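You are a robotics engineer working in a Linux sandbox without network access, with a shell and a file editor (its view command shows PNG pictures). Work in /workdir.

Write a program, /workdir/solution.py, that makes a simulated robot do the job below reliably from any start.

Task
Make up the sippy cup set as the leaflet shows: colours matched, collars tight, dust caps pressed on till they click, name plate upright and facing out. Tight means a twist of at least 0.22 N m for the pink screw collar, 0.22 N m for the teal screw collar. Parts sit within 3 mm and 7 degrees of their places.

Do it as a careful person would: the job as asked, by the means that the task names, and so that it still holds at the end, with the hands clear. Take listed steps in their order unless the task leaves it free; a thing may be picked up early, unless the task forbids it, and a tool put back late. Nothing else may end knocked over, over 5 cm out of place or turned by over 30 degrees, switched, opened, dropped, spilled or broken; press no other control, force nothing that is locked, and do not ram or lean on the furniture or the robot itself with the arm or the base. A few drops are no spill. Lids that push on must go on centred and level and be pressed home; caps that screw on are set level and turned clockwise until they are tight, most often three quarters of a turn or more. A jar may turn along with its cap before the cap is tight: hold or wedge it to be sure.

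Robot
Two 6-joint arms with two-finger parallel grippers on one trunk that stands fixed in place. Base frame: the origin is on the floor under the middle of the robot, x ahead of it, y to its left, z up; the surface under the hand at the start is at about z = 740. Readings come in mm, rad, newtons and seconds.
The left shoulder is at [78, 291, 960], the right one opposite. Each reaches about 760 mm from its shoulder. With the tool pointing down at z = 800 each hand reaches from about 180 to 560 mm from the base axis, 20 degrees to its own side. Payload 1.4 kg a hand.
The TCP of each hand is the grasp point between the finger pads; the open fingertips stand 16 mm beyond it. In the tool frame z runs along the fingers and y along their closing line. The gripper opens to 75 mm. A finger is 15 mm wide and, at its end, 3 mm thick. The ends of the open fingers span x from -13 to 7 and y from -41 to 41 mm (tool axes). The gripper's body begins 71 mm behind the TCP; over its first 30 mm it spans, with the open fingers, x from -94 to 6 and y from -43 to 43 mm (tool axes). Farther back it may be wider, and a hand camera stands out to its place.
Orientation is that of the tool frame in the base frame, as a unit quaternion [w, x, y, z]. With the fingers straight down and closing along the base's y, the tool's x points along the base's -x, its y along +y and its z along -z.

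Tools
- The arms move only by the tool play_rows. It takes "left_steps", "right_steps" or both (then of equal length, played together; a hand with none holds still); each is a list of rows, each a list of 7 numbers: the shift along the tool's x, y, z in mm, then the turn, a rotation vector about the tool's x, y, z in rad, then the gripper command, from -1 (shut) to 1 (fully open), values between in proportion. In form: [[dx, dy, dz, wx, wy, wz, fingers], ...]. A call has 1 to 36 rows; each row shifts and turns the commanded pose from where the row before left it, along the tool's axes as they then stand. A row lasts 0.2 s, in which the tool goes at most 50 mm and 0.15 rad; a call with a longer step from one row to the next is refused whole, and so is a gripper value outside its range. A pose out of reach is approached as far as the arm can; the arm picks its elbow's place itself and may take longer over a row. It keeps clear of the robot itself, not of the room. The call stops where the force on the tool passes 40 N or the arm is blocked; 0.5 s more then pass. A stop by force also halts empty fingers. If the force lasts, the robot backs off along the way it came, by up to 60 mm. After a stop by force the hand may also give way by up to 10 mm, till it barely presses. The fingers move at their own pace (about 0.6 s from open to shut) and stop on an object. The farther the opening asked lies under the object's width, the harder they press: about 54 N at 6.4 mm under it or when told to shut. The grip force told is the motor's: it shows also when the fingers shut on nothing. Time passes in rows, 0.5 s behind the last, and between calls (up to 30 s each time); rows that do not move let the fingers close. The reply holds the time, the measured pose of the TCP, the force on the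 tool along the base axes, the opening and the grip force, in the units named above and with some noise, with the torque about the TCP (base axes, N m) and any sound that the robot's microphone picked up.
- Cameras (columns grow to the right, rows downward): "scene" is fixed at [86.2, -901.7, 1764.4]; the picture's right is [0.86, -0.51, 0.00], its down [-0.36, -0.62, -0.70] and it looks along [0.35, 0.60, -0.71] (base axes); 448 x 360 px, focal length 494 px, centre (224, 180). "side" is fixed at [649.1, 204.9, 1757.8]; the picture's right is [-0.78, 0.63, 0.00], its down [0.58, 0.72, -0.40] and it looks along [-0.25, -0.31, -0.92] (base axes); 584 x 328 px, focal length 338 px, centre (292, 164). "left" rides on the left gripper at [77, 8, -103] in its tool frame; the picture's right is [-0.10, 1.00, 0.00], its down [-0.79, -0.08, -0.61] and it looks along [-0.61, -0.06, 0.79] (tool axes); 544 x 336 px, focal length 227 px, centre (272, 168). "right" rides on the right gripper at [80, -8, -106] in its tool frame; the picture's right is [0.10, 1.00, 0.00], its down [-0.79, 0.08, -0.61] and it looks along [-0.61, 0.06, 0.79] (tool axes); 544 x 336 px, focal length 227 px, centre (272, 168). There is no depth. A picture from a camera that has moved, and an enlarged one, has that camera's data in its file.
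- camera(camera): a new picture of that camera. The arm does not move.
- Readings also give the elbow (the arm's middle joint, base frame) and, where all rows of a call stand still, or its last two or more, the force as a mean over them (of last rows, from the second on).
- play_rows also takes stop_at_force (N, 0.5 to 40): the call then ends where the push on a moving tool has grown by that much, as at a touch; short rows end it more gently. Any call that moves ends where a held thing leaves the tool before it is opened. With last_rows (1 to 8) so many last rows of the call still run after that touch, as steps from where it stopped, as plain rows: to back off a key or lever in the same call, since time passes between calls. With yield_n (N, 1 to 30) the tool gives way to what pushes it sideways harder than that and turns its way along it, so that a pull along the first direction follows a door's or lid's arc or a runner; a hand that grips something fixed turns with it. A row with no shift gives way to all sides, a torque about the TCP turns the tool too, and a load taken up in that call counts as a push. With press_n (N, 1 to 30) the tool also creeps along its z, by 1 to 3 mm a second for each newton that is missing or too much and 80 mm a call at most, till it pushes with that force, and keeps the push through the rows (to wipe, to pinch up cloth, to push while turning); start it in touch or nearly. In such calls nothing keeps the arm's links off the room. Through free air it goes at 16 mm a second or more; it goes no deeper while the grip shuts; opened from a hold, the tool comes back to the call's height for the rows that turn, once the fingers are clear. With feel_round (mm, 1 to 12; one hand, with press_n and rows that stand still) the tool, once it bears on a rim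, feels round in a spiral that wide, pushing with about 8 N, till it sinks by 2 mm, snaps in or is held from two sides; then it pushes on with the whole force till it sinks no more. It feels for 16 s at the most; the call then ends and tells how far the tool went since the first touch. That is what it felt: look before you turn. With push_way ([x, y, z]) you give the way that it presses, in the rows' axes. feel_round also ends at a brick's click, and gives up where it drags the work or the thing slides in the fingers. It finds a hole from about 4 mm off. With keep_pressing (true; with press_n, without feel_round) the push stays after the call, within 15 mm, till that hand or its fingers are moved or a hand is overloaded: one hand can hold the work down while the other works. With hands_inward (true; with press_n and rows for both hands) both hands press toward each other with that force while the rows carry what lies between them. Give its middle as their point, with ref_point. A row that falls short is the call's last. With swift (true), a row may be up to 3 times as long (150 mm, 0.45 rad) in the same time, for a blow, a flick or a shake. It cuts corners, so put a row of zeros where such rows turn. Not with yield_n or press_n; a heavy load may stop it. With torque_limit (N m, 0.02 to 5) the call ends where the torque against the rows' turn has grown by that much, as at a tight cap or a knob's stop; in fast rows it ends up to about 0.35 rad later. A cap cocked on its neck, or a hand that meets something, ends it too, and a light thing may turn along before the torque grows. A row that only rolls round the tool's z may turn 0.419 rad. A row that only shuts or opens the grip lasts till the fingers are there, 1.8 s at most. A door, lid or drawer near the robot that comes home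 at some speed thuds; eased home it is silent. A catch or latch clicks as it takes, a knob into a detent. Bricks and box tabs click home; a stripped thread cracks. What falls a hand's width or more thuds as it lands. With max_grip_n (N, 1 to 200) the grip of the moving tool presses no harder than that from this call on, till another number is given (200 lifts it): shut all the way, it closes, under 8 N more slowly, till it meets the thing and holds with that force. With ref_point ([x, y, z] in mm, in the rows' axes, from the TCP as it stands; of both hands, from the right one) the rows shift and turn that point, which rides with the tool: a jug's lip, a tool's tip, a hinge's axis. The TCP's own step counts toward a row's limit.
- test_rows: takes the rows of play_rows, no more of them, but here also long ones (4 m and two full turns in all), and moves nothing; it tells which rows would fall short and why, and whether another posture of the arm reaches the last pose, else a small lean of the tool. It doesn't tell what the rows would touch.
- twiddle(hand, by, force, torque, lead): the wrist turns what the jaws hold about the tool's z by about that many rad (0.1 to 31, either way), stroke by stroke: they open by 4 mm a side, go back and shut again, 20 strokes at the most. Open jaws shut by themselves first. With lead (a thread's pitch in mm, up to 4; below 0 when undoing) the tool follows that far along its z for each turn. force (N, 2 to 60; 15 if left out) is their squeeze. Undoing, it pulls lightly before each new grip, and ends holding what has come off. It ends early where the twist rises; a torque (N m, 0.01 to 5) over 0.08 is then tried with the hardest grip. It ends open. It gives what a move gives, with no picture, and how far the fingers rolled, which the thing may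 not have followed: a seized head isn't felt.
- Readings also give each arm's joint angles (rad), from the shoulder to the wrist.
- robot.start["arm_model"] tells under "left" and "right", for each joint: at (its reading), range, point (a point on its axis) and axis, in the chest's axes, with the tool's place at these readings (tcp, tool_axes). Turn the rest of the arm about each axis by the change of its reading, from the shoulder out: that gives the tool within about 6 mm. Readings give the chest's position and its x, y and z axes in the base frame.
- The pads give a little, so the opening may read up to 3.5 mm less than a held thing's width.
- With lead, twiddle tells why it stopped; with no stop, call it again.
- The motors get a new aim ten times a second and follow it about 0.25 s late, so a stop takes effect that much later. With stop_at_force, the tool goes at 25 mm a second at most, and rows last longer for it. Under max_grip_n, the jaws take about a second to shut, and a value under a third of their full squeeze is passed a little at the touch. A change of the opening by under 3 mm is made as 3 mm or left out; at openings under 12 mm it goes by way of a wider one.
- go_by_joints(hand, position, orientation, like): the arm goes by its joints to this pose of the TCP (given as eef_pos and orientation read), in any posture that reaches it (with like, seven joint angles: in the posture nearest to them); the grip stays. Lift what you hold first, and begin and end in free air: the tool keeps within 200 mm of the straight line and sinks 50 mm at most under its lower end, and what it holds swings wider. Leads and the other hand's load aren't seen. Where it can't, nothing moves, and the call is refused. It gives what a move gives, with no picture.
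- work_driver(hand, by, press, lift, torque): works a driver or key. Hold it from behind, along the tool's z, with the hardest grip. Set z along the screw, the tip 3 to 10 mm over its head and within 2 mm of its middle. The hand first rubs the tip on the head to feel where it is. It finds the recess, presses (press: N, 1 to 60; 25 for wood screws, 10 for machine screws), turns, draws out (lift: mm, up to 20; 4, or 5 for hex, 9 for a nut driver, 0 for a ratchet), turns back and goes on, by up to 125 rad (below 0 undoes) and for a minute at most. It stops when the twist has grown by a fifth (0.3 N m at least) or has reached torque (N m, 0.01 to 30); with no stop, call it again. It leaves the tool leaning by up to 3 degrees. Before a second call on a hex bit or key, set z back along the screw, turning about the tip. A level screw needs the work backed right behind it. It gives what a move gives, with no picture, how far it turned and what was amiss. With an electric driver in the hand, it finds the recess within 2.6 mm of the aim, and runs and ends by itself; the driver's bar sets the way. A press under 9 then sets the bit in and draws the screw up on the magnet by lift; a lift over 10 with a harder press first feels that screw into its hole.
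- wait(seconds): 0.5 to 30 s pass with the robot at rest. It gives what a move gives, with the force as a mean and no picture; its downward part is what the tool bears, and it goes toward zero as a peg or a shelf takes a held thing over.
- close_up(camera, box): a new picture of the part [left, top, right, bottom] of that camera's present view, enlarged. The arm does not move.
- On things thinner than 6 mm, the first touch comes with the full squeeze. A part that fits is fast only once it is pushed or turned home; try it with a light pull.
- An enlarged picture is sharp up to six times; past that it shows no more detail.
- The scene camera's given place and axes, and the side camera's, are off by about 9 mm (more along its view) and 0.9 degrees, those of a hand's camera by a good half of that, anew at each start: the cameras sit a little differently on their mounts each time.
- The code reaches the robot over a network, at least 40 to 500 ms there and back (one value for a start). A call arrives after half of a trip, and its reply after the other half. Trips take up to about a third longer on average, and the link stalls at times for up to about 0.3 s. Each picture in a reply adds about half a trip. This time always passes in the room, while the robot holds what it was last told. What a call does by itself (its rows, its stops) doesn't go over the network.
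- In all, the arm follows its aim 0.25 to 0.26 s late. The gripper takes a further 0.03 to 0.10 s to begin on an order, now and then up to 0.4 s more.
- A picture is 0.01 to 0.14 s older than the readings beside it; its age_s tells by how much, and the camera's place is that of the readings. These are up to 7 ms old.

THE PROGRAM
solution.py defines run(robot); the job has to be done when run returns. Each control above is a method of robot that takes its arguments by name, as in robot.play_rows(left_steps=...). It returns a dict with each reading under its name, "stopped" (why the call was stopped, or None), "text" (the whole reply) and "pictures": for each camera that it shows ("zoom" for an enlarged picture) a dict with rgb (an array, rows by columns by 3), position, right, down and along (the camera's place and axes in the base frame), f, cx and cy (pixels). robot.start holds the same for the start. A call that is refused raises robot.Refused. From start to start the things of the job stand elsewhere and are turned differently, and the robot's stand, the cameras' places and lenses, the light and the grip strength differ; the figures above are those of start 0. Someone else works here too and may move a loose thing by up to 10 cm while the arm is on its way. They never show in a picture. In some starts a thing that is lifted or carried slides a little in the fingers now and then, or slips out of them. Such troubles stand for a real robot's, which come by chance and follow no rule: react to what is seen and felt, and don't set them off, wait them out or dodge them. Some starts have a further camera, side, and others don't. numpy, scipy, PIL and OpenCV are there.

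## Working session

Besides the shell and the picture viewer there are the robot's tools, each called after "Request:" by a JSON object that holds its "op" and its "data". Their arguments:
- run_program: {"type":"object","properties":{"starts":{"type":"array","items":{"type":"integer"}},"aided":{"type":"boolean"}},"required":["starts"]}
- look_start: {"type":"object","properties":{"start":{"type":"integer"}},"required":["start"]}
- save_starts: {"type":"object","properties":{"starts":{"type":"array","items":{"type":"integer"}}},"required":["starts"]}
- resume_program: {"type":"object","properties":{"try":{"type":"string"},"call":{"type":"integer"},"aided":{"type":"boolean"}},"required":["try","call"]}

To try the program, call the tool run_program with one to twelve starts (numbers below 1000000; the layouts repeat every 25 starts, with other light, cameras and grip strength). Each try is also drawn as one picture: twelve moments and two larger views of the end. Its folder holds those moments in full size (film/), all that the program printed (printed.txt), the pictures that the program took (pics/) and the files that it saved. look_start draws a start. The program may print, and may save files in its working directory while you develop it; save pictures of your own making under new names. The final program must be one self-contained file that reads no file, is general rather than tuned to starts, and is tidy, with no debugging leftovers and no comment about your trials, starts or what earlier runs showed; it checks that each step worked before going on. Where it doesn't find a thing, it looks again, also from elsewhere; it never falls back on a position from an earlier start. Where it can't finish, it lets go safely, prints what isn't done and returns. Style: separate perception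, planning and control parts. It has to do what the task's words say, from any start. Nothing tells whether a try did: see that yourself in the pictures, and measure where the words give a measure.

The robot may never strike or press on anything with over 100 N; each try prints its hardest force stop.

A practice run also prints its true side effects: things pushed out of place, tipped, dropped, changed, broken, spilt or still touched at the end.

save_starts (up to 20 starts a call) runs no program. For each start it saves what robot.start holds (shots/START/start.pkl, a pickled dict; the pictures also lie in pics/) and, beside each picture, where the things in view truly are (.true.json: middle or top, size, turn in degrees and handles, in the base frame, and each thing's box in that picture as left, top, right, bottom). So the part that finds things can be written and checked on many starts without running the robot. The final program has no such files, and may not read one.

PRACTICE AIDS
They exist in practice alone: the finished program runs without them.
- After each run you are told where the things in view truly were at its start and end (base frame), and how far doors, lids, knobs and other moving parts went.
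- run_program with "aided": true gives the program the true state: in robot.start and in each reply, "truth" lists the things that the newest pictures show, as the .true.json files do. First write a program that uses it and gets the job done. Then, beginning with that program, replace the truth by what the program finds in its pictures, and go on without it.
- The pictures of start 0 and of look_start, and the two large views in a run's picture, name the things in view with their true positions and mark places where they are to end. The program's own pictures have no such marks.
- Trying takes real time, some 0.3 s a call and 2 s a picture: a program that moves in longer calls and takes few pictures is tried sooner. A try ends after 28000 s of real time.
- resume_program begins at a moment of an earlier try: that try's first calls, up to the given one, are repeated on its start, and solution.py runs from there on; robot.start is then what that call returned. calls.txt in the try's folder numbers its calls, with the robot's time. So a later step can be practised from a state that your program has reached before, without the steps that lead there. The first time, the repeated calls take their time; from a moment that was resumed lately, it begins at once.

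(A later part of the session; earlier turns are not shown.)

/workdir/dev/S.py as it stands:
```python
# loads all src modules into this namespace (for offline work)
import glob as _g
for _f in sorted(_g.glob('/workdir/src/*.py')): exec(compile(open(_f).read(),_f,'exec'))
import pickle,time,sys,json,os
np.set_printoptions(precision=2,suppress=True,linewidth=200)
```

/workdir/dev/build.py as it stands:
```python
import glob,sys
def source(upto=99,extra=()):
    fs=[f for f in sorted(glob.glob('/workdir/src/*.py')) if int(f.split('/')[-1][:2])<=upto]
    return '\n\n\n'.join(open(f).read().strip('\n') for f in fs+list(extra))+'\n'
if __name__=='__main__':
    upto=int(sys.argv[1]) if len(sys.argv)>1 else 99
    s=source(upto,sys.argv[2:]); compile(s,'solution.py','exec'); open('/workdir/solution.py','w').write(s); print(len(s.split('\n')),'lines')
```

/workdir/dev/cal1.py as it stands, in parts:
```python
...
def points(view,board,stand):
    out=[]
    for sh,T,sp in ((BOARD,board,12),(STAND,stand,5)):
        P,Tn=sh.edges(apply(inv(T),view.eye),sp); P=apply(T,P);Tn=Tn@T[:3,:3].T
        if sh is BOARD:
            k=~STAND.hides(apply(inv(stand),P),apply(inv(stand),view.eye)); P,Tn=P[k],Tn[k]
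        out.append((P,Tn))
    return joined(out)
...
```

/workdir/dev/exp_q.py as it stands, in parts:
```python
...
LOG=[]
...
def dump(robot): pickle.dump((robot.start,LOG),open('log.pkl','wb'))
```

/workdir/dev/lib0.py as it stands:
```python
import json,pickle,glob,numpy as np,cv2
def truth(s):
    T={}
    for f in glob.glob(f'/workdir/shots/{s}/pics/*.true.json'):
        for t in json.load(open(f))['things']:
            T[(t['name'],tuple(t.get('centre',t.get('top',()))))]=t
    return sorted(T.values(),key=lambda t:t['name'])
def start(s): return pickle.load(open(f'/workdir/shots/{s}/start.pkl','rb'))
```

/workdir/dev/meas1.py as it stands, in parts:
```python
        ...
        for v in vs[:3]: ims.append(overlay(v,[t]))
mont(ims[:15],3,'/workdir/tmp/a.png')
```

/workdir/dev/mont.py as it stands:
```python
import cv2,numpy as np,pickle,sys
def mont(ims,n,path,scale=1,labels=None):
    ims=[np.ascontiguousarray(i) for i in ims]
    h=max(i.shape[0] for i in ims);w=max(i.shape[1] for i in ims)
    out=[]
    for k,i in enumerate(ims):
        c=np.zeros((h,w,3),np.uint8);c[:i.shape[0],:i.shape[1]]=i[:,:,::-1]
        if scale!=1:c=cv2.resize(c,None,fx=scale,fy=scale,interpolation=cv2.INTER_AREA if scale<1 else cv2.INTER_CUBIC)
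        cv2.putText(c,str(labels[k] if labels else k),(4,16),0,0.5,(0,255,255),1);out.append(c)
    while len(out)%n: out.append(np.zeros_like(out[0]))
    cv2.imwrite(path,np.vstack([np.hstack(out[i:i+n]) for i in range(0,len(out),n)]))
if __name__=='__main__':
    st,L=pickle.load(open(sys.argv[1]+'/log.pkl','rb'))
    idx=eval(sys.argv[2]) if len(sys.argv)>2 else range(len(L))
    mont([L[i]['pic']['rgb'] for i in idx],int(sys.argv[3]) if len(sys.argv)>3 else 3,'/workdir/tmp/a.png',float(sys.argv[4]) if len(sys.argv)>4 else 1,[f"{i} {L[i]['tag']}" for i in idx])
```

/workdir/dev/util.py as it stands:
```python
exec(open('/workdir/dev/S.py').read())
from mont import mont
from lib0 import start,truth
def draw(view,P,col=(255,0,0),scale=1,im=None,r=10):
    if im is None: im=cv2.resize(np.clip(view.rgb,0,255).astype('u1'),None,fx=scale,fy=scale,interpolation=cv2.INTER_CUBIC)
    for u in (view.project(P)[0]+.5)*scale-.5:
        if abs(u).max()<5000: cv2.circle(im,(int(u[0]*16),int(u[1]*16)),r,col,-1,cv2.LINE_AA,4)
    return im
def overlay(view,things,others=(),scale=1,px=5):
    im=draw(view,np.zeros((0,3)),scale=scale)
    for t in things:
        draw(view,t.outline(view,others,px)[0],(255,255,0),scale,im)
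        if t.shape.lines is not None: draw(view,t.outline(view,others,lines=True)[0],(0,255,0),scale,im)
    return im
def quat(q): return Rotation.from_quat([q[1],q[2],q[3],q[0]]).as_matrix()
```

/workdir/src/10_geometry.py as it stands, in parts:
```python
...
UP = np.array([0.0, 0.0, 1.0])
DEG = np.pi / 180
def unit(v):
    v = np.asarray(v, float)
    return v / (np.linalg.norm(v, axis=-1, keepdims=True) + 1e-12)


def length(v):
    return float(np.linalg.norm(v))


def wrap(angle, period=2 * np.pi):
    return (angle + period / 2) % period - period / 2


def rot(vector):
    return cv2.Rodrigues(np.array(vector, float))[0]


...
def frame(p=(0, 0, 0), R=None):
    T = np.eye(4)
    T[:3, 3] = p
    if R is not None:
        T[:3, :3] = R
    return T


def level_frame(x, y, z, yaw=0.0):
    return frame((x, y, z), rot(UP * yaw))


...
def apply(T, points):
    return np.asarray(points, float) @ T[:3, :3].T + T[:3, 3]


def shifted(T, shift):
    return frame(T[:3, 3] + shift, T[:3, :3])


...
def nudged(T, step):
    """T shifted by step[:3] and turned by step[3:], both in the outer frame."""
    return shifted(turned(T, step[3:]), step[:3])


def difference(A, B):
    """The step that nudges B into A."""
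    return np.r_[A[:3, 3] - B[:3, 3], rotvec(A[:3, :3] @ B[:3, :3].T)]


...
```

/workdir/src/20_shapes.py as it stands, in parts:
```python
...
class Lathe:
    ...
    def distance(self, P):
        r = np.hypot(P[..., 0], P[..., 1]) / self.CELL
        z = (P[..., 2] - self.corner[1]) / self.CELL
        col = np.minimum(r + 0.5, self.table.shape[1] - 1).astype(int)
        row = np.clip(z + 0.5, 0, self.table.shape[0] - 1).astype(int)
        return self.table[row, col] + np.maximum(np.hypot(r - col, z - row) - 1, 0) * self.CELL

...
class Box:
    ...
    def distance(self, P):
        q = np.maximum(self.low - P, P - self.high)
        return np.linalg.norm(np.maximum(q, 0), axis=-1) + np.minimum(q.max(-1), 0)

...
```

View /workdir/tmp/a.png

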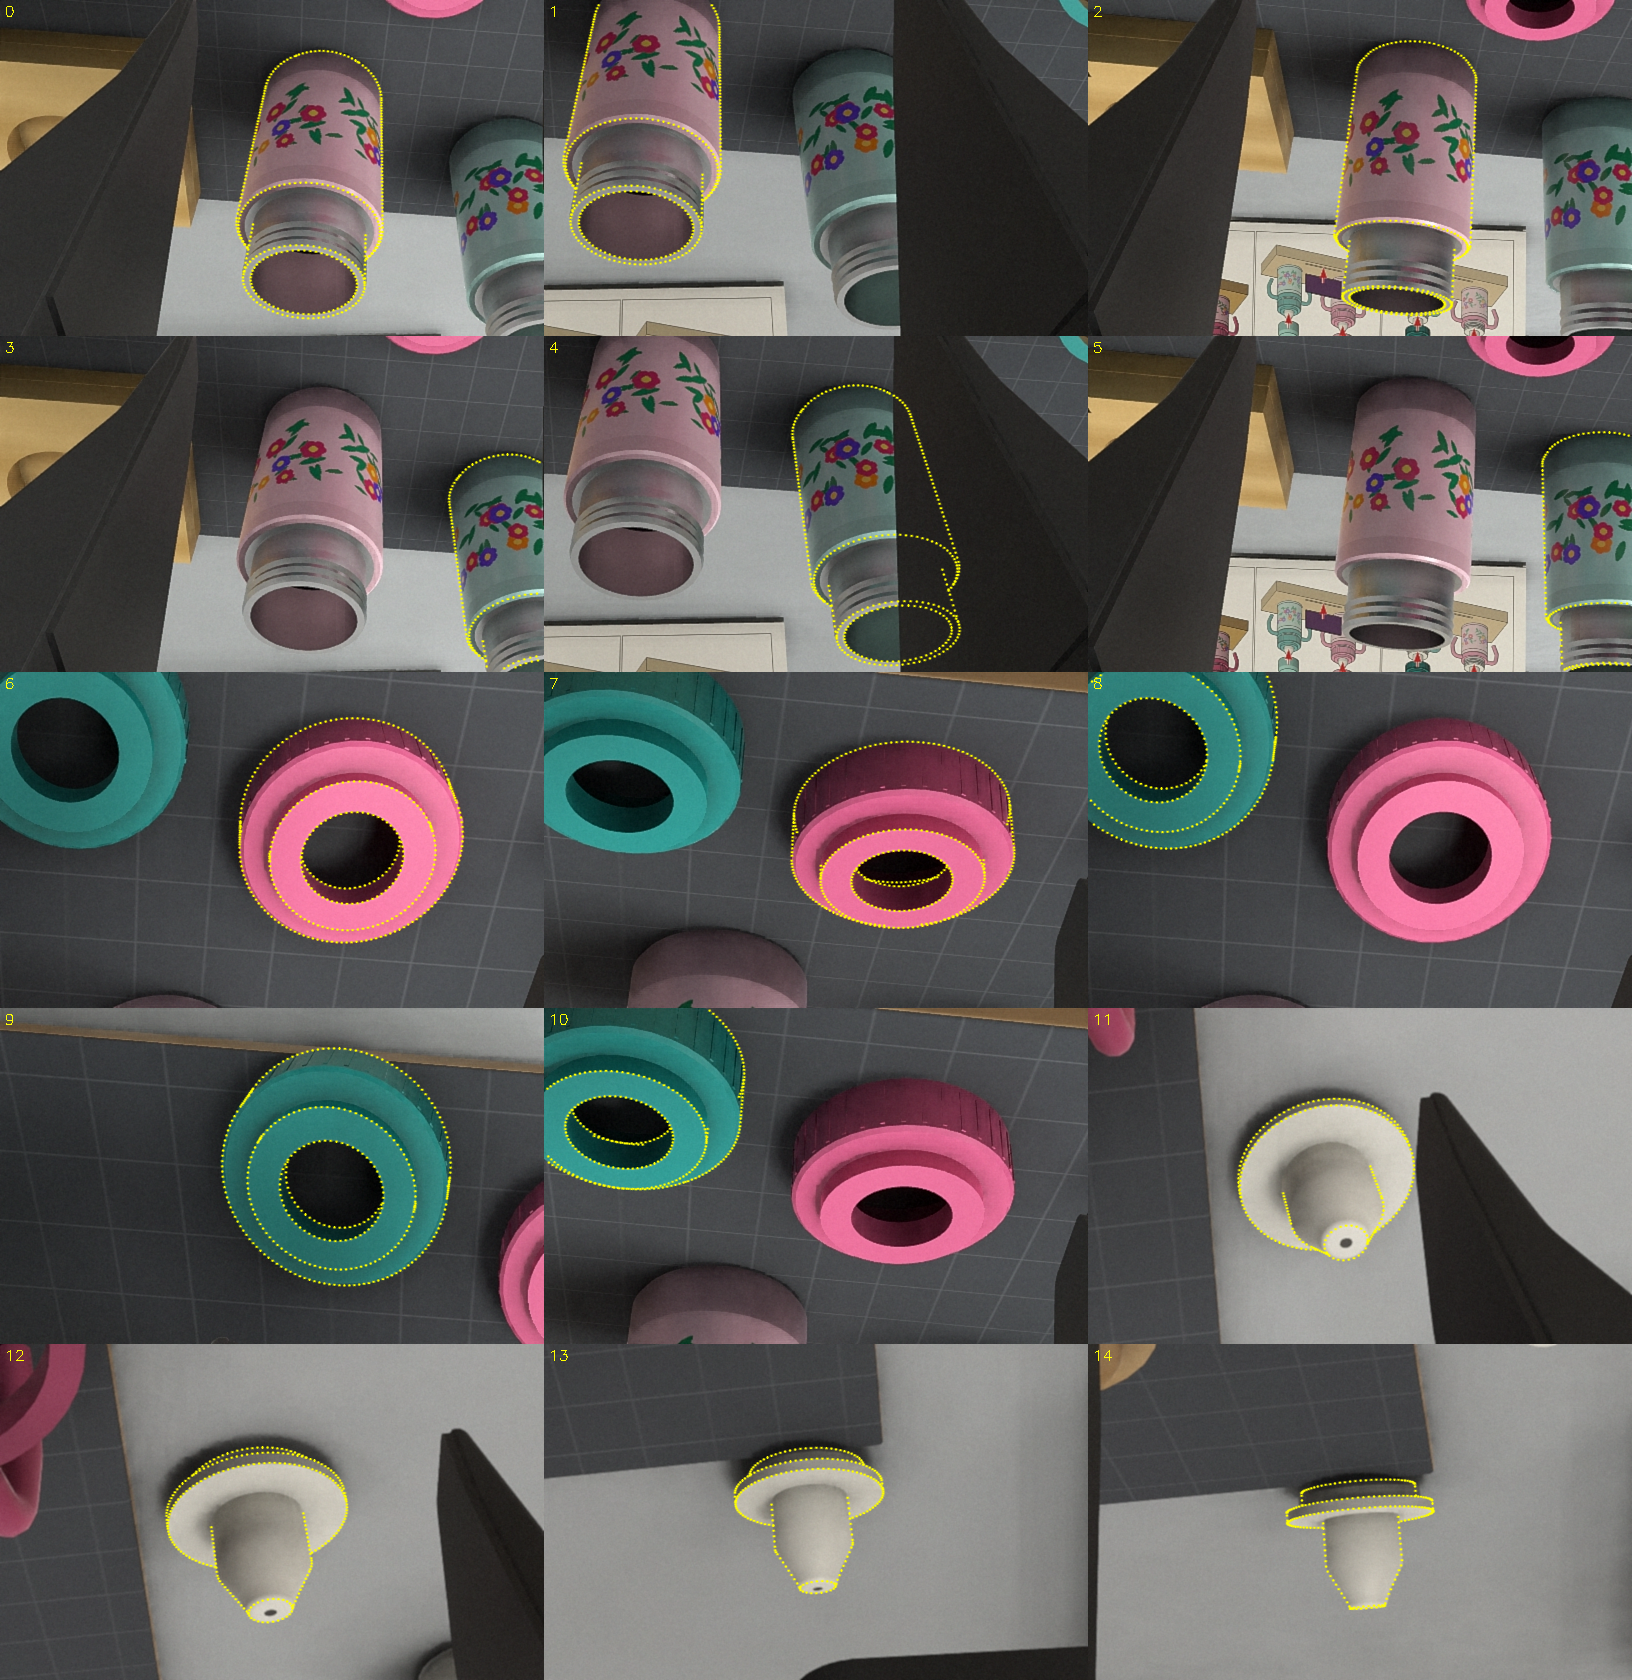

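```bash
cd /workdir/dev && sed -i "s/mont(ims\[:15\],3,'\/workdir\/tmp\/a.png')/mont(ims[:16],4,'\/workdir\/tmp\/a.png',0.75)/" meas1.py && time python3 meas1.py cap ring peg holder plate
```

```text
cap {'r0': 24, 'r1': 23.85, 'z1': 23.3, 'r2': 22.05, 'z2': 27.8, 'r3': 20, 'z3': 30, 'r4': 8, 'z4': 35.0}
   [ 377.02 -275.95  766.5 ] 0.18413830378612753 0.45100500423505246
   [557.37  89.37 764.72] 15.304243210580447 0.6297217249050004
ring {'ri': 23.6, 't': 8.3, 'r': 4, 'z0': 50.15, 'x1': 48.05, 'z1': 49.1, 'x2': 51.65, 'z2': 38.0, 'x3': 52.35, 'z3': 23.5, 'x4': 44, 'z4': 3.0}
   [372.45  38.74 781.33] 0.266886434116703 0.48780437341586275
   [310.26 226.58 773.34] 5.856563677672984 0.6380390230993657
peg {'h1': 48.9, 'rs': 20.9, 'c': 0.3}
   [372.36 187.38 775.91] 0.1995520988207389 0.4618841475967083
holder {'l': 104, 'w': 22.15, 'h': 13.9}
   [ 365.04 -386.02  756.13] 0.1630011430232958 0.5480778666897388
plate {'l': 90, 'w': 3, 'h': 46}
   [ 365.15 -385.19  771.97] 0.17069000278460167 0.48278900642134026
real	0m31.129s
user	0m30.624s
sys	0m0.413s
```

View /workdir/tmp/a.png

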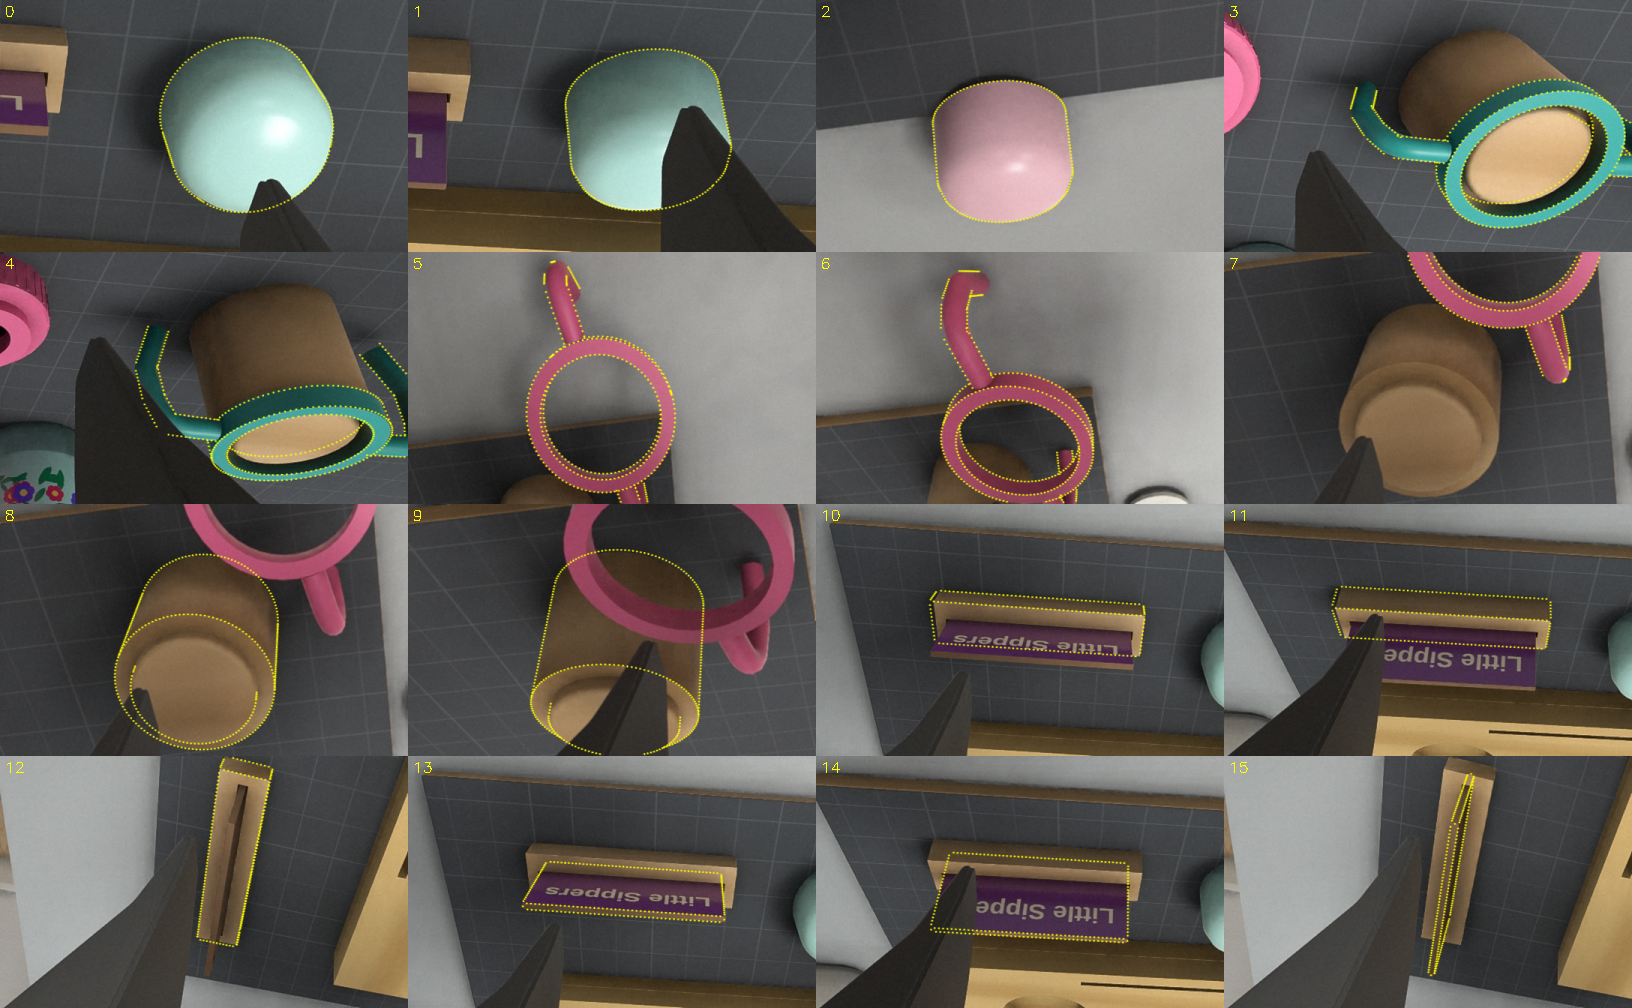

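```bash
cd /workdir/dev && cat > /tmp/q.py <<'EOF'
import sys; sys.path.insert(0,'/workdir/dev')
from util import *
for s in range(25):
    T=truth(s);b=[t for t in T if 'board' in t['name']][0];o=f"{s} B{b['centre'][:2]} {b['yaw']} "
    parts=[t for t in T if any(k in t['name'] for k in('pink','teal','spout','plate'))]
    for t in T:
        if any(k in t['name'] for k in('pink','teal','spout','plate','board','block','stand')): continue
        if 'size' not in t: o+=str(t);continue
        F=level_frame(*t['centre'][:2],0,t['yaw']*DEG);bx=Box([-t['size'][0]/2,-t['size'][1]/2,-1e4],[t['size'][0]/2,t['size'][1]/2,1e4])
        d=[(bx.distance(apply(inv(F),p['centre'])),p['name']) for p in parts];m=min(d)
        o+=f"| {t['name'][-12:]} {[int(v) for v in t['centre'][:2]]} {[int(v) for v in t['size']]} y{t['yaw']:.0f} d={m[0]:.0f} {m[1][-8:]}" if m[0]<130 else ''
    print(o)
print({t['name']:t.get('size') for s in range(25) for t in truth(s)})
EOF
python3 /tmp/q.py
```

```text
0 B[435.0, -115.0] -90.0 
1 B[485.0, -65.0] -90.0 
2 B[485.0, -15.0] -90.0 
3 B[485.0, 35.0] -90.0 {'name': 'yellow t-shirt', 'centre': [671.0, -531.0, 778.0], 'corners': [[586.0, -595.0, 753.0], [733.0, -613.0, 758.0], [767.0, -485.0, 747.0], [636.0, -417.0, 752.0]], 'top_z': 860.0, 'own_corners': [[575.0, -563.0, 747.0], [667.0, -566.0, 745.0], [740.0, -603.0, 748.0], [637.0, -436.0, 745.0]], 'lies_open': 0.23, 'neck': [766.0, -491.0, 755.0], 'box': [0, 229, 76, 293]}Traceback (most recent call last):
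  File "/tmp/q.py", line 4, in <module>
    T=truth(s);b=[t for t in T if 'board' in t['name']][0];o=f"{s} B{b['centre'][:2]} {b['yaw']} "
                 ~~~~~~~~~~~~~~~~~~~~~~~~~~~~~~~~~~~~~~^^^
IndexError: list index out of range
```

```bash
cd /workdir/dev && sed -i "s/b=\[t for t in T if 'board' in t\['name'\]\]\[0\];o=f\"{s} B{b\['centre'\]\[:2\]} {b\['yaw'\]} \"/b=[t for t in T if 'stand' in t['name']][0];o=f\"{s} S{b['centre'][:2]} {b['yaw']} \"/; s/o+=str(t);continue/continue/" /tmp/q.py && python3 /tmp/q.py
```

```text
0 S[486.0, -315.0] -90.0 
1 S[536.0, -265.0] -90.0 
2 S[536.0, -215.0] -90.0 
3 S[536.0, -165.0] -90.0 
4 S[542.0, -325.0] -90.0 
5 S[536.0, -165.0] -90.0 
6 S[536.0, -215.0] -90.0 
7 S[486.0, -315.0] -90.0 |  cup leaflet [721, -82] [420, 193, 265] y-84 d=97 ng spout
8 S[477.0, -361.0] 91.0 
9 S[536.0, -265.0] -90.0 
10 S[486.0, -315.0] -90.0 
11 S[536.0, -365.0] -90.0 
12 S[536.0, -365.0] -90.0 
13 S[486.0, -315.0] -90.0 
14 S[536.0, -265.0] -90.0 
15 S[436.0, -365.0] -90.0 |  cup leaflet [719, -222] [420, 193, 265] y-94 d=121 ng spout
16 S[536.0, -365.0] -90.0 |  cup leaflet [772, -192] [420, 193, 265] y-101 d=120 dust cap
17 S[536.0, -365.0] -90.0 
18 S[486.0, -415.0] -90.0 
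19 S[536.0, -215.0] -90.0 
20 S[536.0, -265.0] -90.0 
21 S[536.0, -165.0] -90.0 
22 S[486.0, -365.0] -90.0 | towel basket [635, 440] [310, 250, 70] y-90 d=91 dle ring
23 S[486.0, -415.0] -90.0 
24 S[536.0, -215.0] -90.0 
{'bamboo gift stand': [250.0, 105.0, 26.0], 'black kit board': [740.0, 220.0, 23.0], 'drinking spout': [44.0, 44.0, 36.0], 'name plate': [90.0, 3.0, 46.0], 'pink dust cap': [48.0, 48.0, 34.0], 'pink handle ring': [114.0, 58.0, 54.0], 'pink screw collar': [56.0, 56.0, 21.0], 'pink sippy cup': [58.0, 58.0, 110.0], 'teal dust cap': [48.0, 48.0, 34.0], 'teal handle ring': [114.0, 58.0, 54.0], 'teal screw collar': [56.0, 56.0, 21.0], 'teal sippy cup': [58.0, 58.0, 110.0], 'wooden block': [54.0, 54.0, 54.0], 'yellow t-shirt': None, 'sippy cup leaflet': [420.0, 193.0, 265.0], 'towel basket': [310.0, 250.0, 70.0]}
```

```bash
cd /workdir && cat > src/15_linkage.py <<'EOF'
# ======================================================================
# Kinematics of one arm: a yaw, three pitches, a sideways tilt and a roll.
# ======================================================================

JOINTS = [0, 1, 3, 4, 5, 6]


def signed_angle(a, b, axis):
    return np.arctan2(np.sum(np.cross(a, b) * axis, -1), np.sum(a * b, -1))


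class Linkage:
    """Forward and inverse kinematics, for many poses at once."""

    def __init__(self, model, chest):
        self.rest = np.array(model["at"])[JOINTS]
        self.low, self.high = np.array(model["range"])[JOINTS].T
        self.points = apply(chest, model["point"])[JOINTS]
        self.axes = unit(np.array(model["axis"])[JOINTS] @ chest[:3, :3].T)
        self.tool = chest @ frame(model["tcp"], Rotation.from_matrix(np.transpose(model["tool_axes"])).as_matrix())
        self.base = self.points[0]
        wrist = self.points[5] + self.axes[5] * ((self.points[4] - self.points[5]) @ self.axes[5])
        self.wrist = apply(inv(self.tool), wrist)
        out = np.cross(self.axes[1], UP)
        self.bearing = np.arctan2(out[1], out[0])
        flat = [self.in_plane(p - self.base, out) for p in (*self.points[1:4], wrist)]
        self.shoulder, (self.upper, self.fore, self.hand) = flat[0], np.diff(flat)
        self.low[2] = self.rest[2] - np.angle(self.fore / self.upper)
        self.wrist_rest = np.zeros(3)
        self.wrist_rest = self.wrist_angles(self.tool[None], out[None])[0]

    @staticmethod
    def in_plane(v, out):
        """A vector in the arm's upright plane as a complex number, so that pitching multiplies it."""
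        return v[..., 2] + 1j * np.sum(v * out, -1)

    def wrist_angles(self, T, out):
        across, z = np.cross(UP, out), T[:, :3, 2]
        hinge = unit(np.cross(across, z))
        angles = np.c_[np.angle(self.in_plane(hinge, out)), signed_angle(across, z, hinge),
                       signed_angle(hinge, T[:, :3, 1], z)]
        return wrap(angles - self.wrist_rest)

    def inverse(self, T):
        """Joint angles for poses (n, 4, 4), and how far each set stays inside the limits (rad)."""
        wrist = T[:, :3, :3] @ self.wrist + T[:, :3, 3] - self.base
        out = unit(wrist * [1, 1, 0])
        pitch, tilt, roll = self.wrist_angles(T, out).T
        span = self.in_plane(wrist, out) - self.hand * np.exp(1j * pitch) - self.shoulder
        a, b = abs(self.upper), abs(self.fore)
        cosine = (abs(span) ** 2 - a * a - b * b) / (2 * a * b)
        bend = np.arccos(np.clip(cosine, -1, 1))
        elbow = bend - np.angle(self.fore / self.upper)
        shoulder = np.angle(span / (a + b * np.exp(1j * bend)) / self.upper)
        yaw = np.arctan2(out[:, 1], out[:, 0]) - self.bearing
        q = wrap(self.rest + np.c_[yaw, shoulder, elbow, pitch - shoulder - elbow, tilt, roll])
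        q[:, 2] -= np.maximum(cosine - 1, 0)
        return q

    def room(self, q):
        """How far joint angles stay inside their limits (rad); a nearly straight elbow counts as one."""
        gaps = np.minimum(q - self.low - [0, 0, 0.2, 0, 0.3, 0], self.high - q - [0, 0, 0, 0, 0.3, 0])
        return gaps.min(-1)

    def links(self, q):
        """How each of the six links has moved from its rest, for joint angles (n, 6)."""
        moved, links = np.eye(4), []
        for angle, axis, point in zip((q - self.rest).T, self.axes, self.points):
            T = np.tile(np.eye(4), (len(q), 1, 1))
            T[:, :3, :3] = Rotation.from_rotvec(angle[:, None] * axis).as_matrix()
            T[:, :3, 3] = point - T[:, :3, :3] @ point
            moved = moved @ T
            links.append(moved)
        return links

    def forward(self, q):
        return self.links(q)[-1] @ self.tool
EOF
sed -i 's/"""Joint angles for poses (n, 4, 4), and how far each set stays inside the limits (rad)."""/"""Joint angles for poses (n, 4, 4); a pose out of reach gets an elbow beyond its limit."""/' src/15_linkage.py
cat > /tmp/q.py <<'EOF'
import sys; sys.path.insert(0,'/workdir/dev')
from util import *
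for s in (0,7,10,13):
  st,L=pickle.load(open(f'/workdir/runs/009_start{s}/log.pkl','rb'))
  chest=frame(st['chest position'],np.array(st['chest axes']).T)
  for side in ('left','right'):
    K=Linkage(st['arm_model'][side],chest);Ls=[l for l in L if l['side']==side and l['tag']=='cal']
    q=np.array([l['state'][side+'_joint angles'] for l in Ls])[:,JOINTS];T=np.array([frame(l['state'][side+'_eef_pos'],quat(l['state'][side+'_orientation'])) for l in Ls])
    F=K.forward(q);qi=K.inverse(T);qc=K.inverse(np.array([frame(*l['cmd']) for l in Ls]))
    print(s,side,'fk err',np.abs(F-T)[:,:3,3].max(),'ik err',np.abs(qi-q).max()*57, 'rt',np.abs(K.forward(qi)-T)[:,:3,3].max())
    e=(qc-qi)[1:]/DEG;d=np.sign(np.diff(qc,axis=0))
    for j in range(6):
        a,b=e[d[:,j]>0,j],e[d[:,j]<0,j];print('   j%d +: %.2f~%.2f -: %.2f~%.2f'%(j+1,np.median(a),1.5*np.median(abs(a-np.median(a))),np.median(b),1.5*np.median(abs(b-np.median(b)))),end='')
    print()
print(K.low,K.wrist)
EOF
python3 /tmp/q.py
```

```text
0 left fk err 0.7422533454378026 ik err 217.89406441628702 rt 303.8089901039558
   j1 +: -0.09~0.19 -: -0.12~0.15   j2 +: 0.39~0.37 -: -0.16~0.18   j3 +: 0.06~0.42 -: -0.25~0.69   j4 +: 0.44~0.37 -: 0.09~0.70   j5 +: 0.28~0.12 -: -0.11~0.17   j6 +: 0.30~0.13 -: -0.25~0.25
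0 right fk err 0.7663118923828733 ik err 0.2907271850505413 rt 0.006712294029739496
   j1 +: -0.06~0.33 -: -0.07~0.20   j2 +: -0.12~0.40 -: -0.20~0.35   j3 +: 0.36~0.24 -: 0.21~0.72   j4 +: 0.07~0.37 -: -0.23~0.34   j5 +: 0.18~0.08 -: -0.38~0.17   j6 +: 0.21~0.38 -: -0.35~0.21
7 left fk err 0.7543538031095522 ik err 218.43487369429985 rt 296.558693223164
   j1 +: 0.05~0.19 -: 0.06~0.10   j2 +: -0.20~0.38 -: -0.38~0.17   j3 +: 0.19~0.26 -: 0.05~0.58   j4 +: 0.28~0.35 -: -0.08~0.21   j5 +: 0.38~0.22 -: -0.03~0.19   j6 +: 0.50~0.26 -: -0.13~0.24
7 right fk err 0.6527493478715769 ik err 0.28698206154016814 rt 0.04095202033644796
   j1 +: 0.06~0.19 -: 0.12~0.19   j2 +: -0.05~0.36 -: -0.02~0.24   j3 +: -0.15~0.31 -: -0.01~0.78   j4 +: 0.21~0.44 -: 0.11~0.37   j5 +: 0.34~0.09 -: -0.13~0.29   j6 +: 0.35~0.27 -: -0.32~0.33
10 left fk err 0.7618786927650945 ik err 225.07951080967499 rt 299.8651194083804
   j1 +: 0.01~0.10 -: -0.04~0.11   j2 +: 0.22~0.22 -: -0.23~0.19   j3 +: 0.20~0.35 -: -0.26~0.29   j4 +: 0.46~0.26 -: -0.08~0.35   j5 +: 0.39~0.11 -: -0.17~0.25   j6 +: 0.42~0.13 -: -0.20~0.17
10 right fk err 0.6102204550446686 ik err 0.20156879967732966 rt 0.03975498870420324
   j1 +: 0.15~0.10 -: 0.05~0.19   j2 +: 0.05~0.30 -: 0.01~0.18   j3 +: 0.07~0.26 -: -0.29~0.43   j4 +: 0.42~0.31 -: -0.17~0.39   j5 +: 0.39~0.17 -: -0.16~0.11   j6 +: 0.29~0.18 -: -0.36~0.23
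13 left fk err 0.6376739864592693 ik err 229.9616965558941 rt 323.7765571561737
   j1 +: 0.07~0.10 -: -0.09~0.08   j2 +: 0.21~0.24 -: -0.22~0.26   j3 +: 0.16~0.39 -: -0.35~0.49   j4 +: 0.45~0.29 -: -0.01~0.50   j5 +: 0.20~0.29 -: -0.19~0.20   j6 +: 0.50~0.18 -: -0.30~0.10
13 right fk err 0.901399905454241 ik err 0.2004551866954667 rt 0.013169127099558864
   j1 +: 0.18~0.22 -: 0.02~0.13   j2 +: 0.01~0.31 -: -0.23~0.21   j3 +: 0.08~0.39 -: 0.08~0.27   j4 +: 0.13~0.18 -: -0.10~0.35   j5 +: 0.38~0.14 -: -0.09~0.16   j6 +: 0.47~0.22 -: -0.12~0.26
[-2.58 -1.54  0.24 -1.54  0.03 -2.06] [ -44.      0.06 -166.39]
```

```bash
cd /workdir && python3 -c "
import pickle
st=pickle.load(open('shots/0/start.pkl','rb')); m=st['arm_model']['left']; print(m['axis'],m['range'],m['at'])
import numpy as np
print({tuple(np.round(pickle.load(open(f'shots/{s}/start.pkl','rb'))['chest position'])) for s in range(40)})
print([np.round(pickle.load(open(f'shots/{s}/start.pkl','rb'))['right_eef_pos']).tolist() for s in range(8)])
"
```

```text
[[0.0, 0.0, -1.0], [0.4701, 0.8826, 0.0], [0.0, 0.0, 0.0], [0.4701, 0.8826, 0.0], [0.4701, 0.8826, 0.0], [0.8826, -0.4701, 0.0039], [-0.0007, 0.0069, 1.0]] [[-2.58309, 3.01942], [-1.53589, 2.05949], [0.0, 0.0], [0.03491, 3.05433], [-1.53589, 1.53589], [0.03491, 3.10669], [-2.05949, 2.05949]] [0.48939, 0.18413, 0.0, 1.65352, 1.3001, 1.56504, 0.48538]
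{(np.float64(-0.0), np.float64(0.0), np.float64(960.0))}
[[298.0, -150.0, 993.0], [301.0, -145.0, 972.0], [319.0, -100.0, 972.0], [284.0, -423.0, 970.0], [260.0, -462.0, 972.0], [265.0, -69.0, 972.0], [277.0, -438.0, 971.0], [310.0, -128.0, 973.0]]
```

```bash
cd /workdir && python3 - <<'EOF'
s=open('src/15_linkage.py').read()
s=s.replace('''        self.wrist_rest = np.zeros(3)
''','''        z = self.tool[:3, 2]
        self.sense = np.sign(np.sum(self.axes * [UP, *self.axes[1:4], np.cross(self.axes[1], z), z], 1))
        self.wrist_rest = np.zeros(3)
''').replace("q = wrap(self.rest + np.c_[","q = wrap(self.rest + self.sense * np.c_[")
open('src/15_linkage.py','w').write(s)
s=open('src/10_geometry.py').read()
s+='''

def between(A, B, share):
    return nudged(A, share * difference(B, A))


def lever(arm):
    """What a small step of a body is at a point that lies arm away from its origin."""
    A = np.eye(6)
    A[:3, 3:] = np.cross(np.eye(3), arm).T
    return A


def pointing(position, yaw, tilt):
    """A tool pose with the fingers down, tilted outward and then yawed."""
    return frame(position, rot(UP * yaw) @ rot([0, -tilt, 0]) @ np.diag([-1.0, 1.0, -1.0]))
'''
open('src/10_geometry.py','w').write(s)
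EOF
python3 /tmp/q.py | grep fk | head -3
cat > src/70_arm.py <<'EOF'
# ======================================================================
# Control: one arm, moved by what its motors read.
# ======================================================================

class Arm:
    """Plays rows and keeps track of the pose that the arm was last told to take."""

    MOST_ROWS = 36

    def __init__(self, robot, side):
        self.robot, self.side = robot, side
        chest = frame(robot.start["chest position"], np.transpose(robot.start["chest axes"]))
        self.linkage = Linkage(robot.start["arm_model"][side], chest)
        self.note(robot.start)
        self.aim, self.jaws = self.reading, 1.0

    def note(self, reply):
        self.reply = reply
        w, x, y, z = reply[self.side + "_orientation"]
        self.reading = frame(reply[self.side + "_eef_pos"], Rotation.from_quat([x, y, z, w]).as_matrix())
        self.gap = reply[self.side + "_finger_gap"]
        self.force = np.array(reply[self.side + "_contact_force"])

    @property
    def joints(self):
        return self.linkage.inverse(self.reading[None])[0]

    def rows_through(self, poses, pace):
        rows, at = [], self.aim
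        for pose in poses:
            step = difference(pose, at)
            n = int(np.ceil(max(length(step[:3]) / pace, length(step[3:]) / 0.13, 1e-6)))
            for i in range(n):
                axes = between(at, pose, i / n)[:3, :3]
                rows.append([*(step[:3] @ axes / n), *(step[3:] @ axes / n)])
            at = pose
        return rows

    def play(self, poses=(), pace=35.0, rest=1, **options):
        """Goes through poses at pace mm a row, then stands for some rows. Tells why it stopped, if it did."""
        rows = self.rows_through(poses, pace) + [[0.0] * 6] * rest
        rows = [[float(v) for v in (*row, self.jaws)] for row in rows]
        for first in range(0, len(rows), self.MOST_ROWS):
            self.note(self.robot.play_rows(**{self.side + "_steps": rows[first:first + self.MOST_ROWS]}, **options))
            if self.reply["stopped"]:
                self.aim = self.reading
                return self.reply["stopped"]
        self.aim = poses[-1] if len(poses) else self.aim
        return None

    def swing(self, postures, **options):
        """Goes through postures along straight lines in joint space."""
        poses, at = [], self.joints
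        for q in postures:
            ends = self.linkage.forward(np.array([at, q]))
            n = int(max(np.abs(q - at).max() / 0.11, length(difference(*ends)[:3]) / 30)) + 1
            poses += list(self.linkage.forward(at + (q - at) * np.linspace(0, 1, n + 1)[1:, None]))
            at = q
        return self.play(poses, pace=45.0, **options)
EOF
cat > dev/x_survey.py <<'EOF'
import pickle
def run(robot):
    arms={s:Arm(robot,s) for s in ('left','right')};LOG=[]
    def go(a,T): 
        q=a.linkage.inverse(T[None]); r=a.swing(q)
        if r or a.linkage.room(q)[0]<0: print(a.side,T[:3,3],r,a.linkage.room(q))
    park={s:pointing((230,k*430,1000),k*0.5,0) for s,k in (('left',1),('right',-1))}
    for s,a in arms.items(): go(a,park[s])
    for s,k in (('left',1),('right',-1)):
        a=arms[s]
        for x,y,z,yaw,tilt in ((300,430,980,10,0),(300,250,980,0,0),(300,70,970,-10,5),(410,70,950,-10,22),(420,250,950,0,22),(420,430,950,10,22)):
            go(a,pointing((x,k*y,z),k*yaw*DEG,tilt*DEG))
            LOG.append(dict(tag='s',side=s,pic=robot.camera(camera=s)['pictures'][s],state={k:v for k,v in a.reply.items() if k not in('text','pictures')}))
        if s=='right':
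            go(a,pointing((400,-150,950),10*DEG,55*DEG))
            LOG.append(dict(tag='leaf',side=s,pic=robot.close_up(camera=s,box=[112,0,432,198])['pictures']['zoom']))
            # fine positioning trial
            rng=np.random.default_rng(1);base=pointing((480,-300,930),0,25*DEG);go(a,base);F=[]
            for t in range(6):
                goal=nudged(base,rng.normal(size=6)*[3,3,3,.01,.01,.01]);h=[]
                for it in range(6):
                    a.play([nudged(a.aim,difference(goal,a.reading))],rest=1+t%2*3);h.append(difference(a.reading,goal))
                a.play([shifted(a.aim,[0,0,-12])],pace=4);h.append(difference(a.reading,shifted(goal,[0,0,-12])))
                F.append(h)
            pickle.dump(F,open('fine.pkl','wb'))
        go(a,park[s])
    pickle.dump((robot.start,LOG),open('log.pkl','wb'))
EOF
python3 dev/build.py 99 dev/x_survey.py
```

```text
0 left fk err 0.7422533454378026 ik err 0.3860855665824383 rt 0.01921584971159973
0 right fk err 0.7663118923828733 ik err 0.2907271850505413 rt 0.006712294029739496
7 left fk err 0.7543538031095522 ik err 0.35009040385069123 rt 0.0603883978249371
724 lines
```

Request:
{"op": "run_program", "data": {"starts": [1,8,9,15]}}

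```text
start 1: the program ran to its end; ended at 123 s after 73 calls; force stops 0; side effects: none; picture: runs/011_start1/film.png
truly, at the start (base frame, mm): bamboo gift stand middle [536.0, -265.0, 762.0], turned -90.0 degrees; pink sippy cup middle [543.0, -65.0, 804.0], turned -90.0 degrees; pink handle ring middle [408.0, 269.0, 761.0], turned 15.0 degrees; drinking spout middle [606.0, 311.0, 763.0], turned 58.0 degrees; teal sippy cup middle [543.0, 25.0, 804.0], turned -90.0 degrees; teal handle ring middle [423.0, 89.0, 779.0], turned -90.0 degrees; drinking spout middle [637.0, 176.0, 758.0], turned 133.0 degrees; name plate middle [415.0, -335.0, 772.0], turned -90.0 degrees; pink screw collar middle [445.0, -40.0, 759.0], turned -60.0 degrees; pink dust cap middle [543.0, 110.0, 766.0], turned 90.0 degrees; teal screw collar middle [389.0, -139.0, 759.0], turned 31.0 degrees; teal dust cap middle [350.0, -303.0, 761.0], turned 154.0 degrees; wooden block middle [423.0, 89.0, 776.0], turned -90.0 degrees; wooden block middle [423.0, 237.0, 776.0], turned -90.0 degrees; black kit board middle [485.0, -65.0, 751.0], turned -90.0 degrees
truly, at the end (base frame, mm): bamboo gift stand middle [536.0, -265.0, 762.0], turned -90.0 degrees; pink sippy cup middle [543.0, -65.0, 804.0], turned -90.0 degrees; pink handle ring middle [408.0, 269.0, 761.0], turned 15.0 degrees; drinking spout middle [606.0, 311.0, 763.0], turned 58.0 degrees; teal sippy cup middle [543.0, 25.0, 804.0], turned -90.0 degrees; teal handle ring middle [423.0, 89.0, 779.0], turned -90.0 degrees; drinking spout middle [637.0, 176.0, 758.0], turned 133.0 degrees; name plate middle [415.0, -335.0, 772.0], turned -90.0 degrees; pink screw collar middle [445.0, -40.0,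 759.0], turned -60.0 degrees; pink dust cap middle [543.0, 110.0, 766.0], turned 90.0 degrees; teal screw collar middle [389.0, -139.0, 759.0], turned 31.0 degrees; teal dust cap middle [350.0, -303.0, 761.0], turned 154.0 degrees; wooden block middle [423.0, 237.0, 776.0], turned -90.0 degrees; wooden block middle [423.0, 89.0, 776.0], turned -90.0 degrees

start 8: the program ran to its end; ended at 101 s after 73 calls; force stops 0; side effects: none; picture: runs/011_start8/film.png
truly, at the start (base frame, mm): bamboo gift stand middle [477.0, -361.0, 762.0], turned 91.0 degrees; pink sippy cup middle [404.0, -154.0, 804.0], turned -88.0 degrees; pink handle ring middle [277.0, 231.0, 770.0], turned 122.0 degrees; drinking spout middle [417.0, 155.0, 767.0], turned -7.0 degrees; teal sippy cup middle [443.0, -75.0, 804.0], turned -90.0 degrees; teal handle ring middle [323.0, -11.0, 779.0], turned -90.0 degrees; drinking spout middle [484.0, 241.0, 758.0], turned -33.0 degrees; name plate middle [315.0, -435.0, 772.0], turned -90.0 degrees; pink screw collar middle [499.0, -178.0, 759.0], turned 149.0 degrees; pink dust cap middle [421.0, 15.0, 766.0], turned -79.0 degrees; teal screw collar middle [323.0, -220.0, 759.0], turned 90.0 degrees; teal dust cap middle [328.0, -334.0, 766.0], turned 132.0 degrees; wooden block middle [323.0, 137.0, 776.0], turned -90.0 degrees; wooden block middle [323.0, -11.0, 776.0], turned -90.0 degrees; black kit board middle [385.0, -165.0, 751.0], turned -90.0 degrees
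truly, at the end (base frame, mm): bamboo gift stand middle [477.0, -361.0, 762.0], turned 91.0 degrees; pink sippy cup middle [404.0, -154.0, 804.0], turned -88.0 degrees; pink handle ring middle [277.0, 231.0, 770.0], turned 122.0 degrees; drinking spout middle [417.0, 155.0, 767.0], turned -7.0 degrees; teal sippy cup middle [443.0, -75.0, 804.0], turned -90.0 degrees; teal handle ring middle [323.0, -11.0, 779.0], turned -90.0 degrees; drinking spout middle [484.0, 241.0, 758.0], turned -33.0 degrees; name plate middle [315.0, -435.0, 772.0], turned -90.0 degrees; pink screw collar middle [499.0, -178.0, 759.0], turned 149.0 degrees; pink dust cap middle [421.0, 15.0, 766.0], turned -79.0 degrees; teal screw collar middle [323.0, -220.0, 759.0], turned 90.0 degrees; teal dust cap middle [328.0, -334.0, 766.0], turned 132.0 degrees; wooden block middle [323.0, 137.0, 776.0], turned -90.0 degrees; black kit board middle [385.0, -165.0, 751.0], turned -90.0 degrees; towel basket middle [585.0, 440.0, 775.0], turned -90.0 degrees

start 9: the program ran to its end; ended at 121 s after 73 calls; force stops 0; side effects: none; picture: runs/011_start9/film.png
truly, at the start (base frame, mm): bamboo gift stand middle [536.0, -265.0, 762.0], turned -90.0 degrees; pink sippy cup middle [594.0, -64.0, 804.0], turned 134.0 degrees; pink handle ring middle [479.0, 339.0, 770.0], turned -113.0 degrees; drinking spout middle [346.0, 218.0, 758.0], turned 12.0 degrees; teal sippy cup middle [676.0, 33.0, 769.0], turned 99.0 degrees; teal handle ring middle [423.0, 89.0, 779.0], turned -90.0 degrees; drinking spout middle [577.0, 192.0, 767.0], turned 170.0 degrees; name plate middle [415.0, -335.0, 772.0], turned -90.0 degrees; pink screw collar middle [423.0, -30.0,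 759.0], turned 90.0 degrees; pink dust cap middle [515.0, 109.0, 766.0], turned 32.0 degrees; teal screw collar middle [423.0, -120.0, 759.0], turned 90.0 degrees; teal dust cap middle [356.0, -326.0, 762.0], turned 58.0 degrees; black kit board middle [485.0, -65.0, 751.0], turned -90.0 degrees; wooden block middle [423.0, 89.0, 776.0], turned -90.0 degrees; wooden block middle [423.0, 237.0, 776.0], turned -90.0 degrees
truly, at the end (base frame, mm): bamboo gift stand middle [536.0, -265.0, 762.0], turned -90.0 degrees; pink sippy cup middle [594.0, -64.0, 804.0], turned 134.0 degrees; pink handle ring middle [479.0, 339.0, 770.0], turned -113.0 degrees; drinking spout middle [346.0, 218.0, 758.0], turned 12.0 degrees; teal sippy cup middle [676.0, 33.0, 769.0], turned 99.0 degrees; teal handle ring middle [423.0, 89.0, 779.0], turned -90.0 degrees; drinking spout middle [577.0, 192.0, 767.0], turned 170.0 degrees; name plate middle [415.0, -335.0, 772.0], turned -90.0 degrees; pink screw collar middle [423.0, -30.0, 759.0], turned 90.0 degrees; pink dust cap middle [515.0, 109.0, 766.0], turned 32.0 degrees; teal screw collar middle [423.0, -120.0, 759.0], turned 90.0 degrees; teal dust cap middle [356.0, -326.0, 762.0], turned 58.0 degrees; wooden block middle [423.0, 237.0, 776.0], turned -90.0 degrees; wooden block middle [423.0, 89.0, 776.0], turned -90.0 degrees

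start 15: the program ran to its end; ended at 106 s after 73 calls; force stops 0; side effects: none; picture: runs/011_start15/film.png
truly, at the start (base frame, mm): bamboo gift stand middle [436.0, -365.0, 762.0], turned -90.0 degrees; pink sippy cup middle [490.0, -173.0, 804.0], turned -25.0 degrees; pink handle ring middle [270.0, 151.0, 758.0], turned -122.0 degrees; drinking spout middle [529.0, 47.0, 758.0], turned -54.0 degrees; teal sippy cup middle [443.0, -75.0, 804.0], turned -90.0 degrees; teal handle ring middle [323.0, -11.0, 779.0], turned -90.0 degrees; drinking spout middle [419.0, 151.0, 767.0], turned 171.0 degrees; name plate middle [315.0, -435.0, 772.0], turned -90.0 degrees; pink screw collar middle [383.0, -162.0, 759.0], turned -71.0 degrees; pink dust cap middle [404.0, 15.0, 766.0], turned 87.0 degrees; teal screw collar middle [301.0, -223.0, 759.0], turned -171.0 degrees; teal dust cap middle [265.0, -476.0, 764.0], turned 7.0 degrees; wooden block middle [323.0, -11.0, 776.0], turned -90.0 degrees; wooden block middle [323.0, 137.0, 776.0], turned -90.0 degrees; black kit board middle [385.0, -165.0, 751.0], turned -90.0 degrees; sippy cup leaflet middle [719.0, -222.0, 873.0], turned -94.0 degrees
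truly, at the end (base frame, mm): bamboo gift stand middle [436.0, -365.0, 762.0], turned -90.0 degrees; pink sippy cup middle [490.0, -173.0, 804.0], turned -25.0 degrees; pink handle ring middle [270.0, 151.0, 758.0], turned -122.0 degrees; drinking spout middle [529.0, 47.0, 758.0], turned -54.0 degrees; teal sippy cup middle [443.0, -75.0, 804.0], turned -90.0 degrees; teal handle ring middle [323.0, -11.0, 779.0], turned -90.0 degrees; drinking spout middle [419.0, 151.0, 767.0], turned 171.0 degrees; name plate middle [315.0, -435.0, 772.0], turned -90.0 degrees; pink screw collar middle [383.0, -162.0, 759.0], turned -71.0 degrees; pink dust cap middle [404.0, 15.0, 766.0], turned 87.0 degrees; teal screw collar middle [301.0, -223.0, 759.0], turned -171.0 degrees; teal dust cap middle [265.0, -476.0, 764.0], turned 7.0 degrees; wooden block middle [323.0, 137.0, 776.0], turned -90.0 degrees; black kit board middle [385.0, -165.0, 751.0], turned -90.0 degrees; towel basket middle [585.0, 440.0, 775.0], turned -90.0 degrees; dishtowel middle [612.0, 427.0, 765.0], its own corners [[616.0, 556.0, 745.0], [543.0, 418.0, 747.0], [672.0, 311.0, 745.0], [676.0, 440.0, 761.0]], 22% lying open
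```

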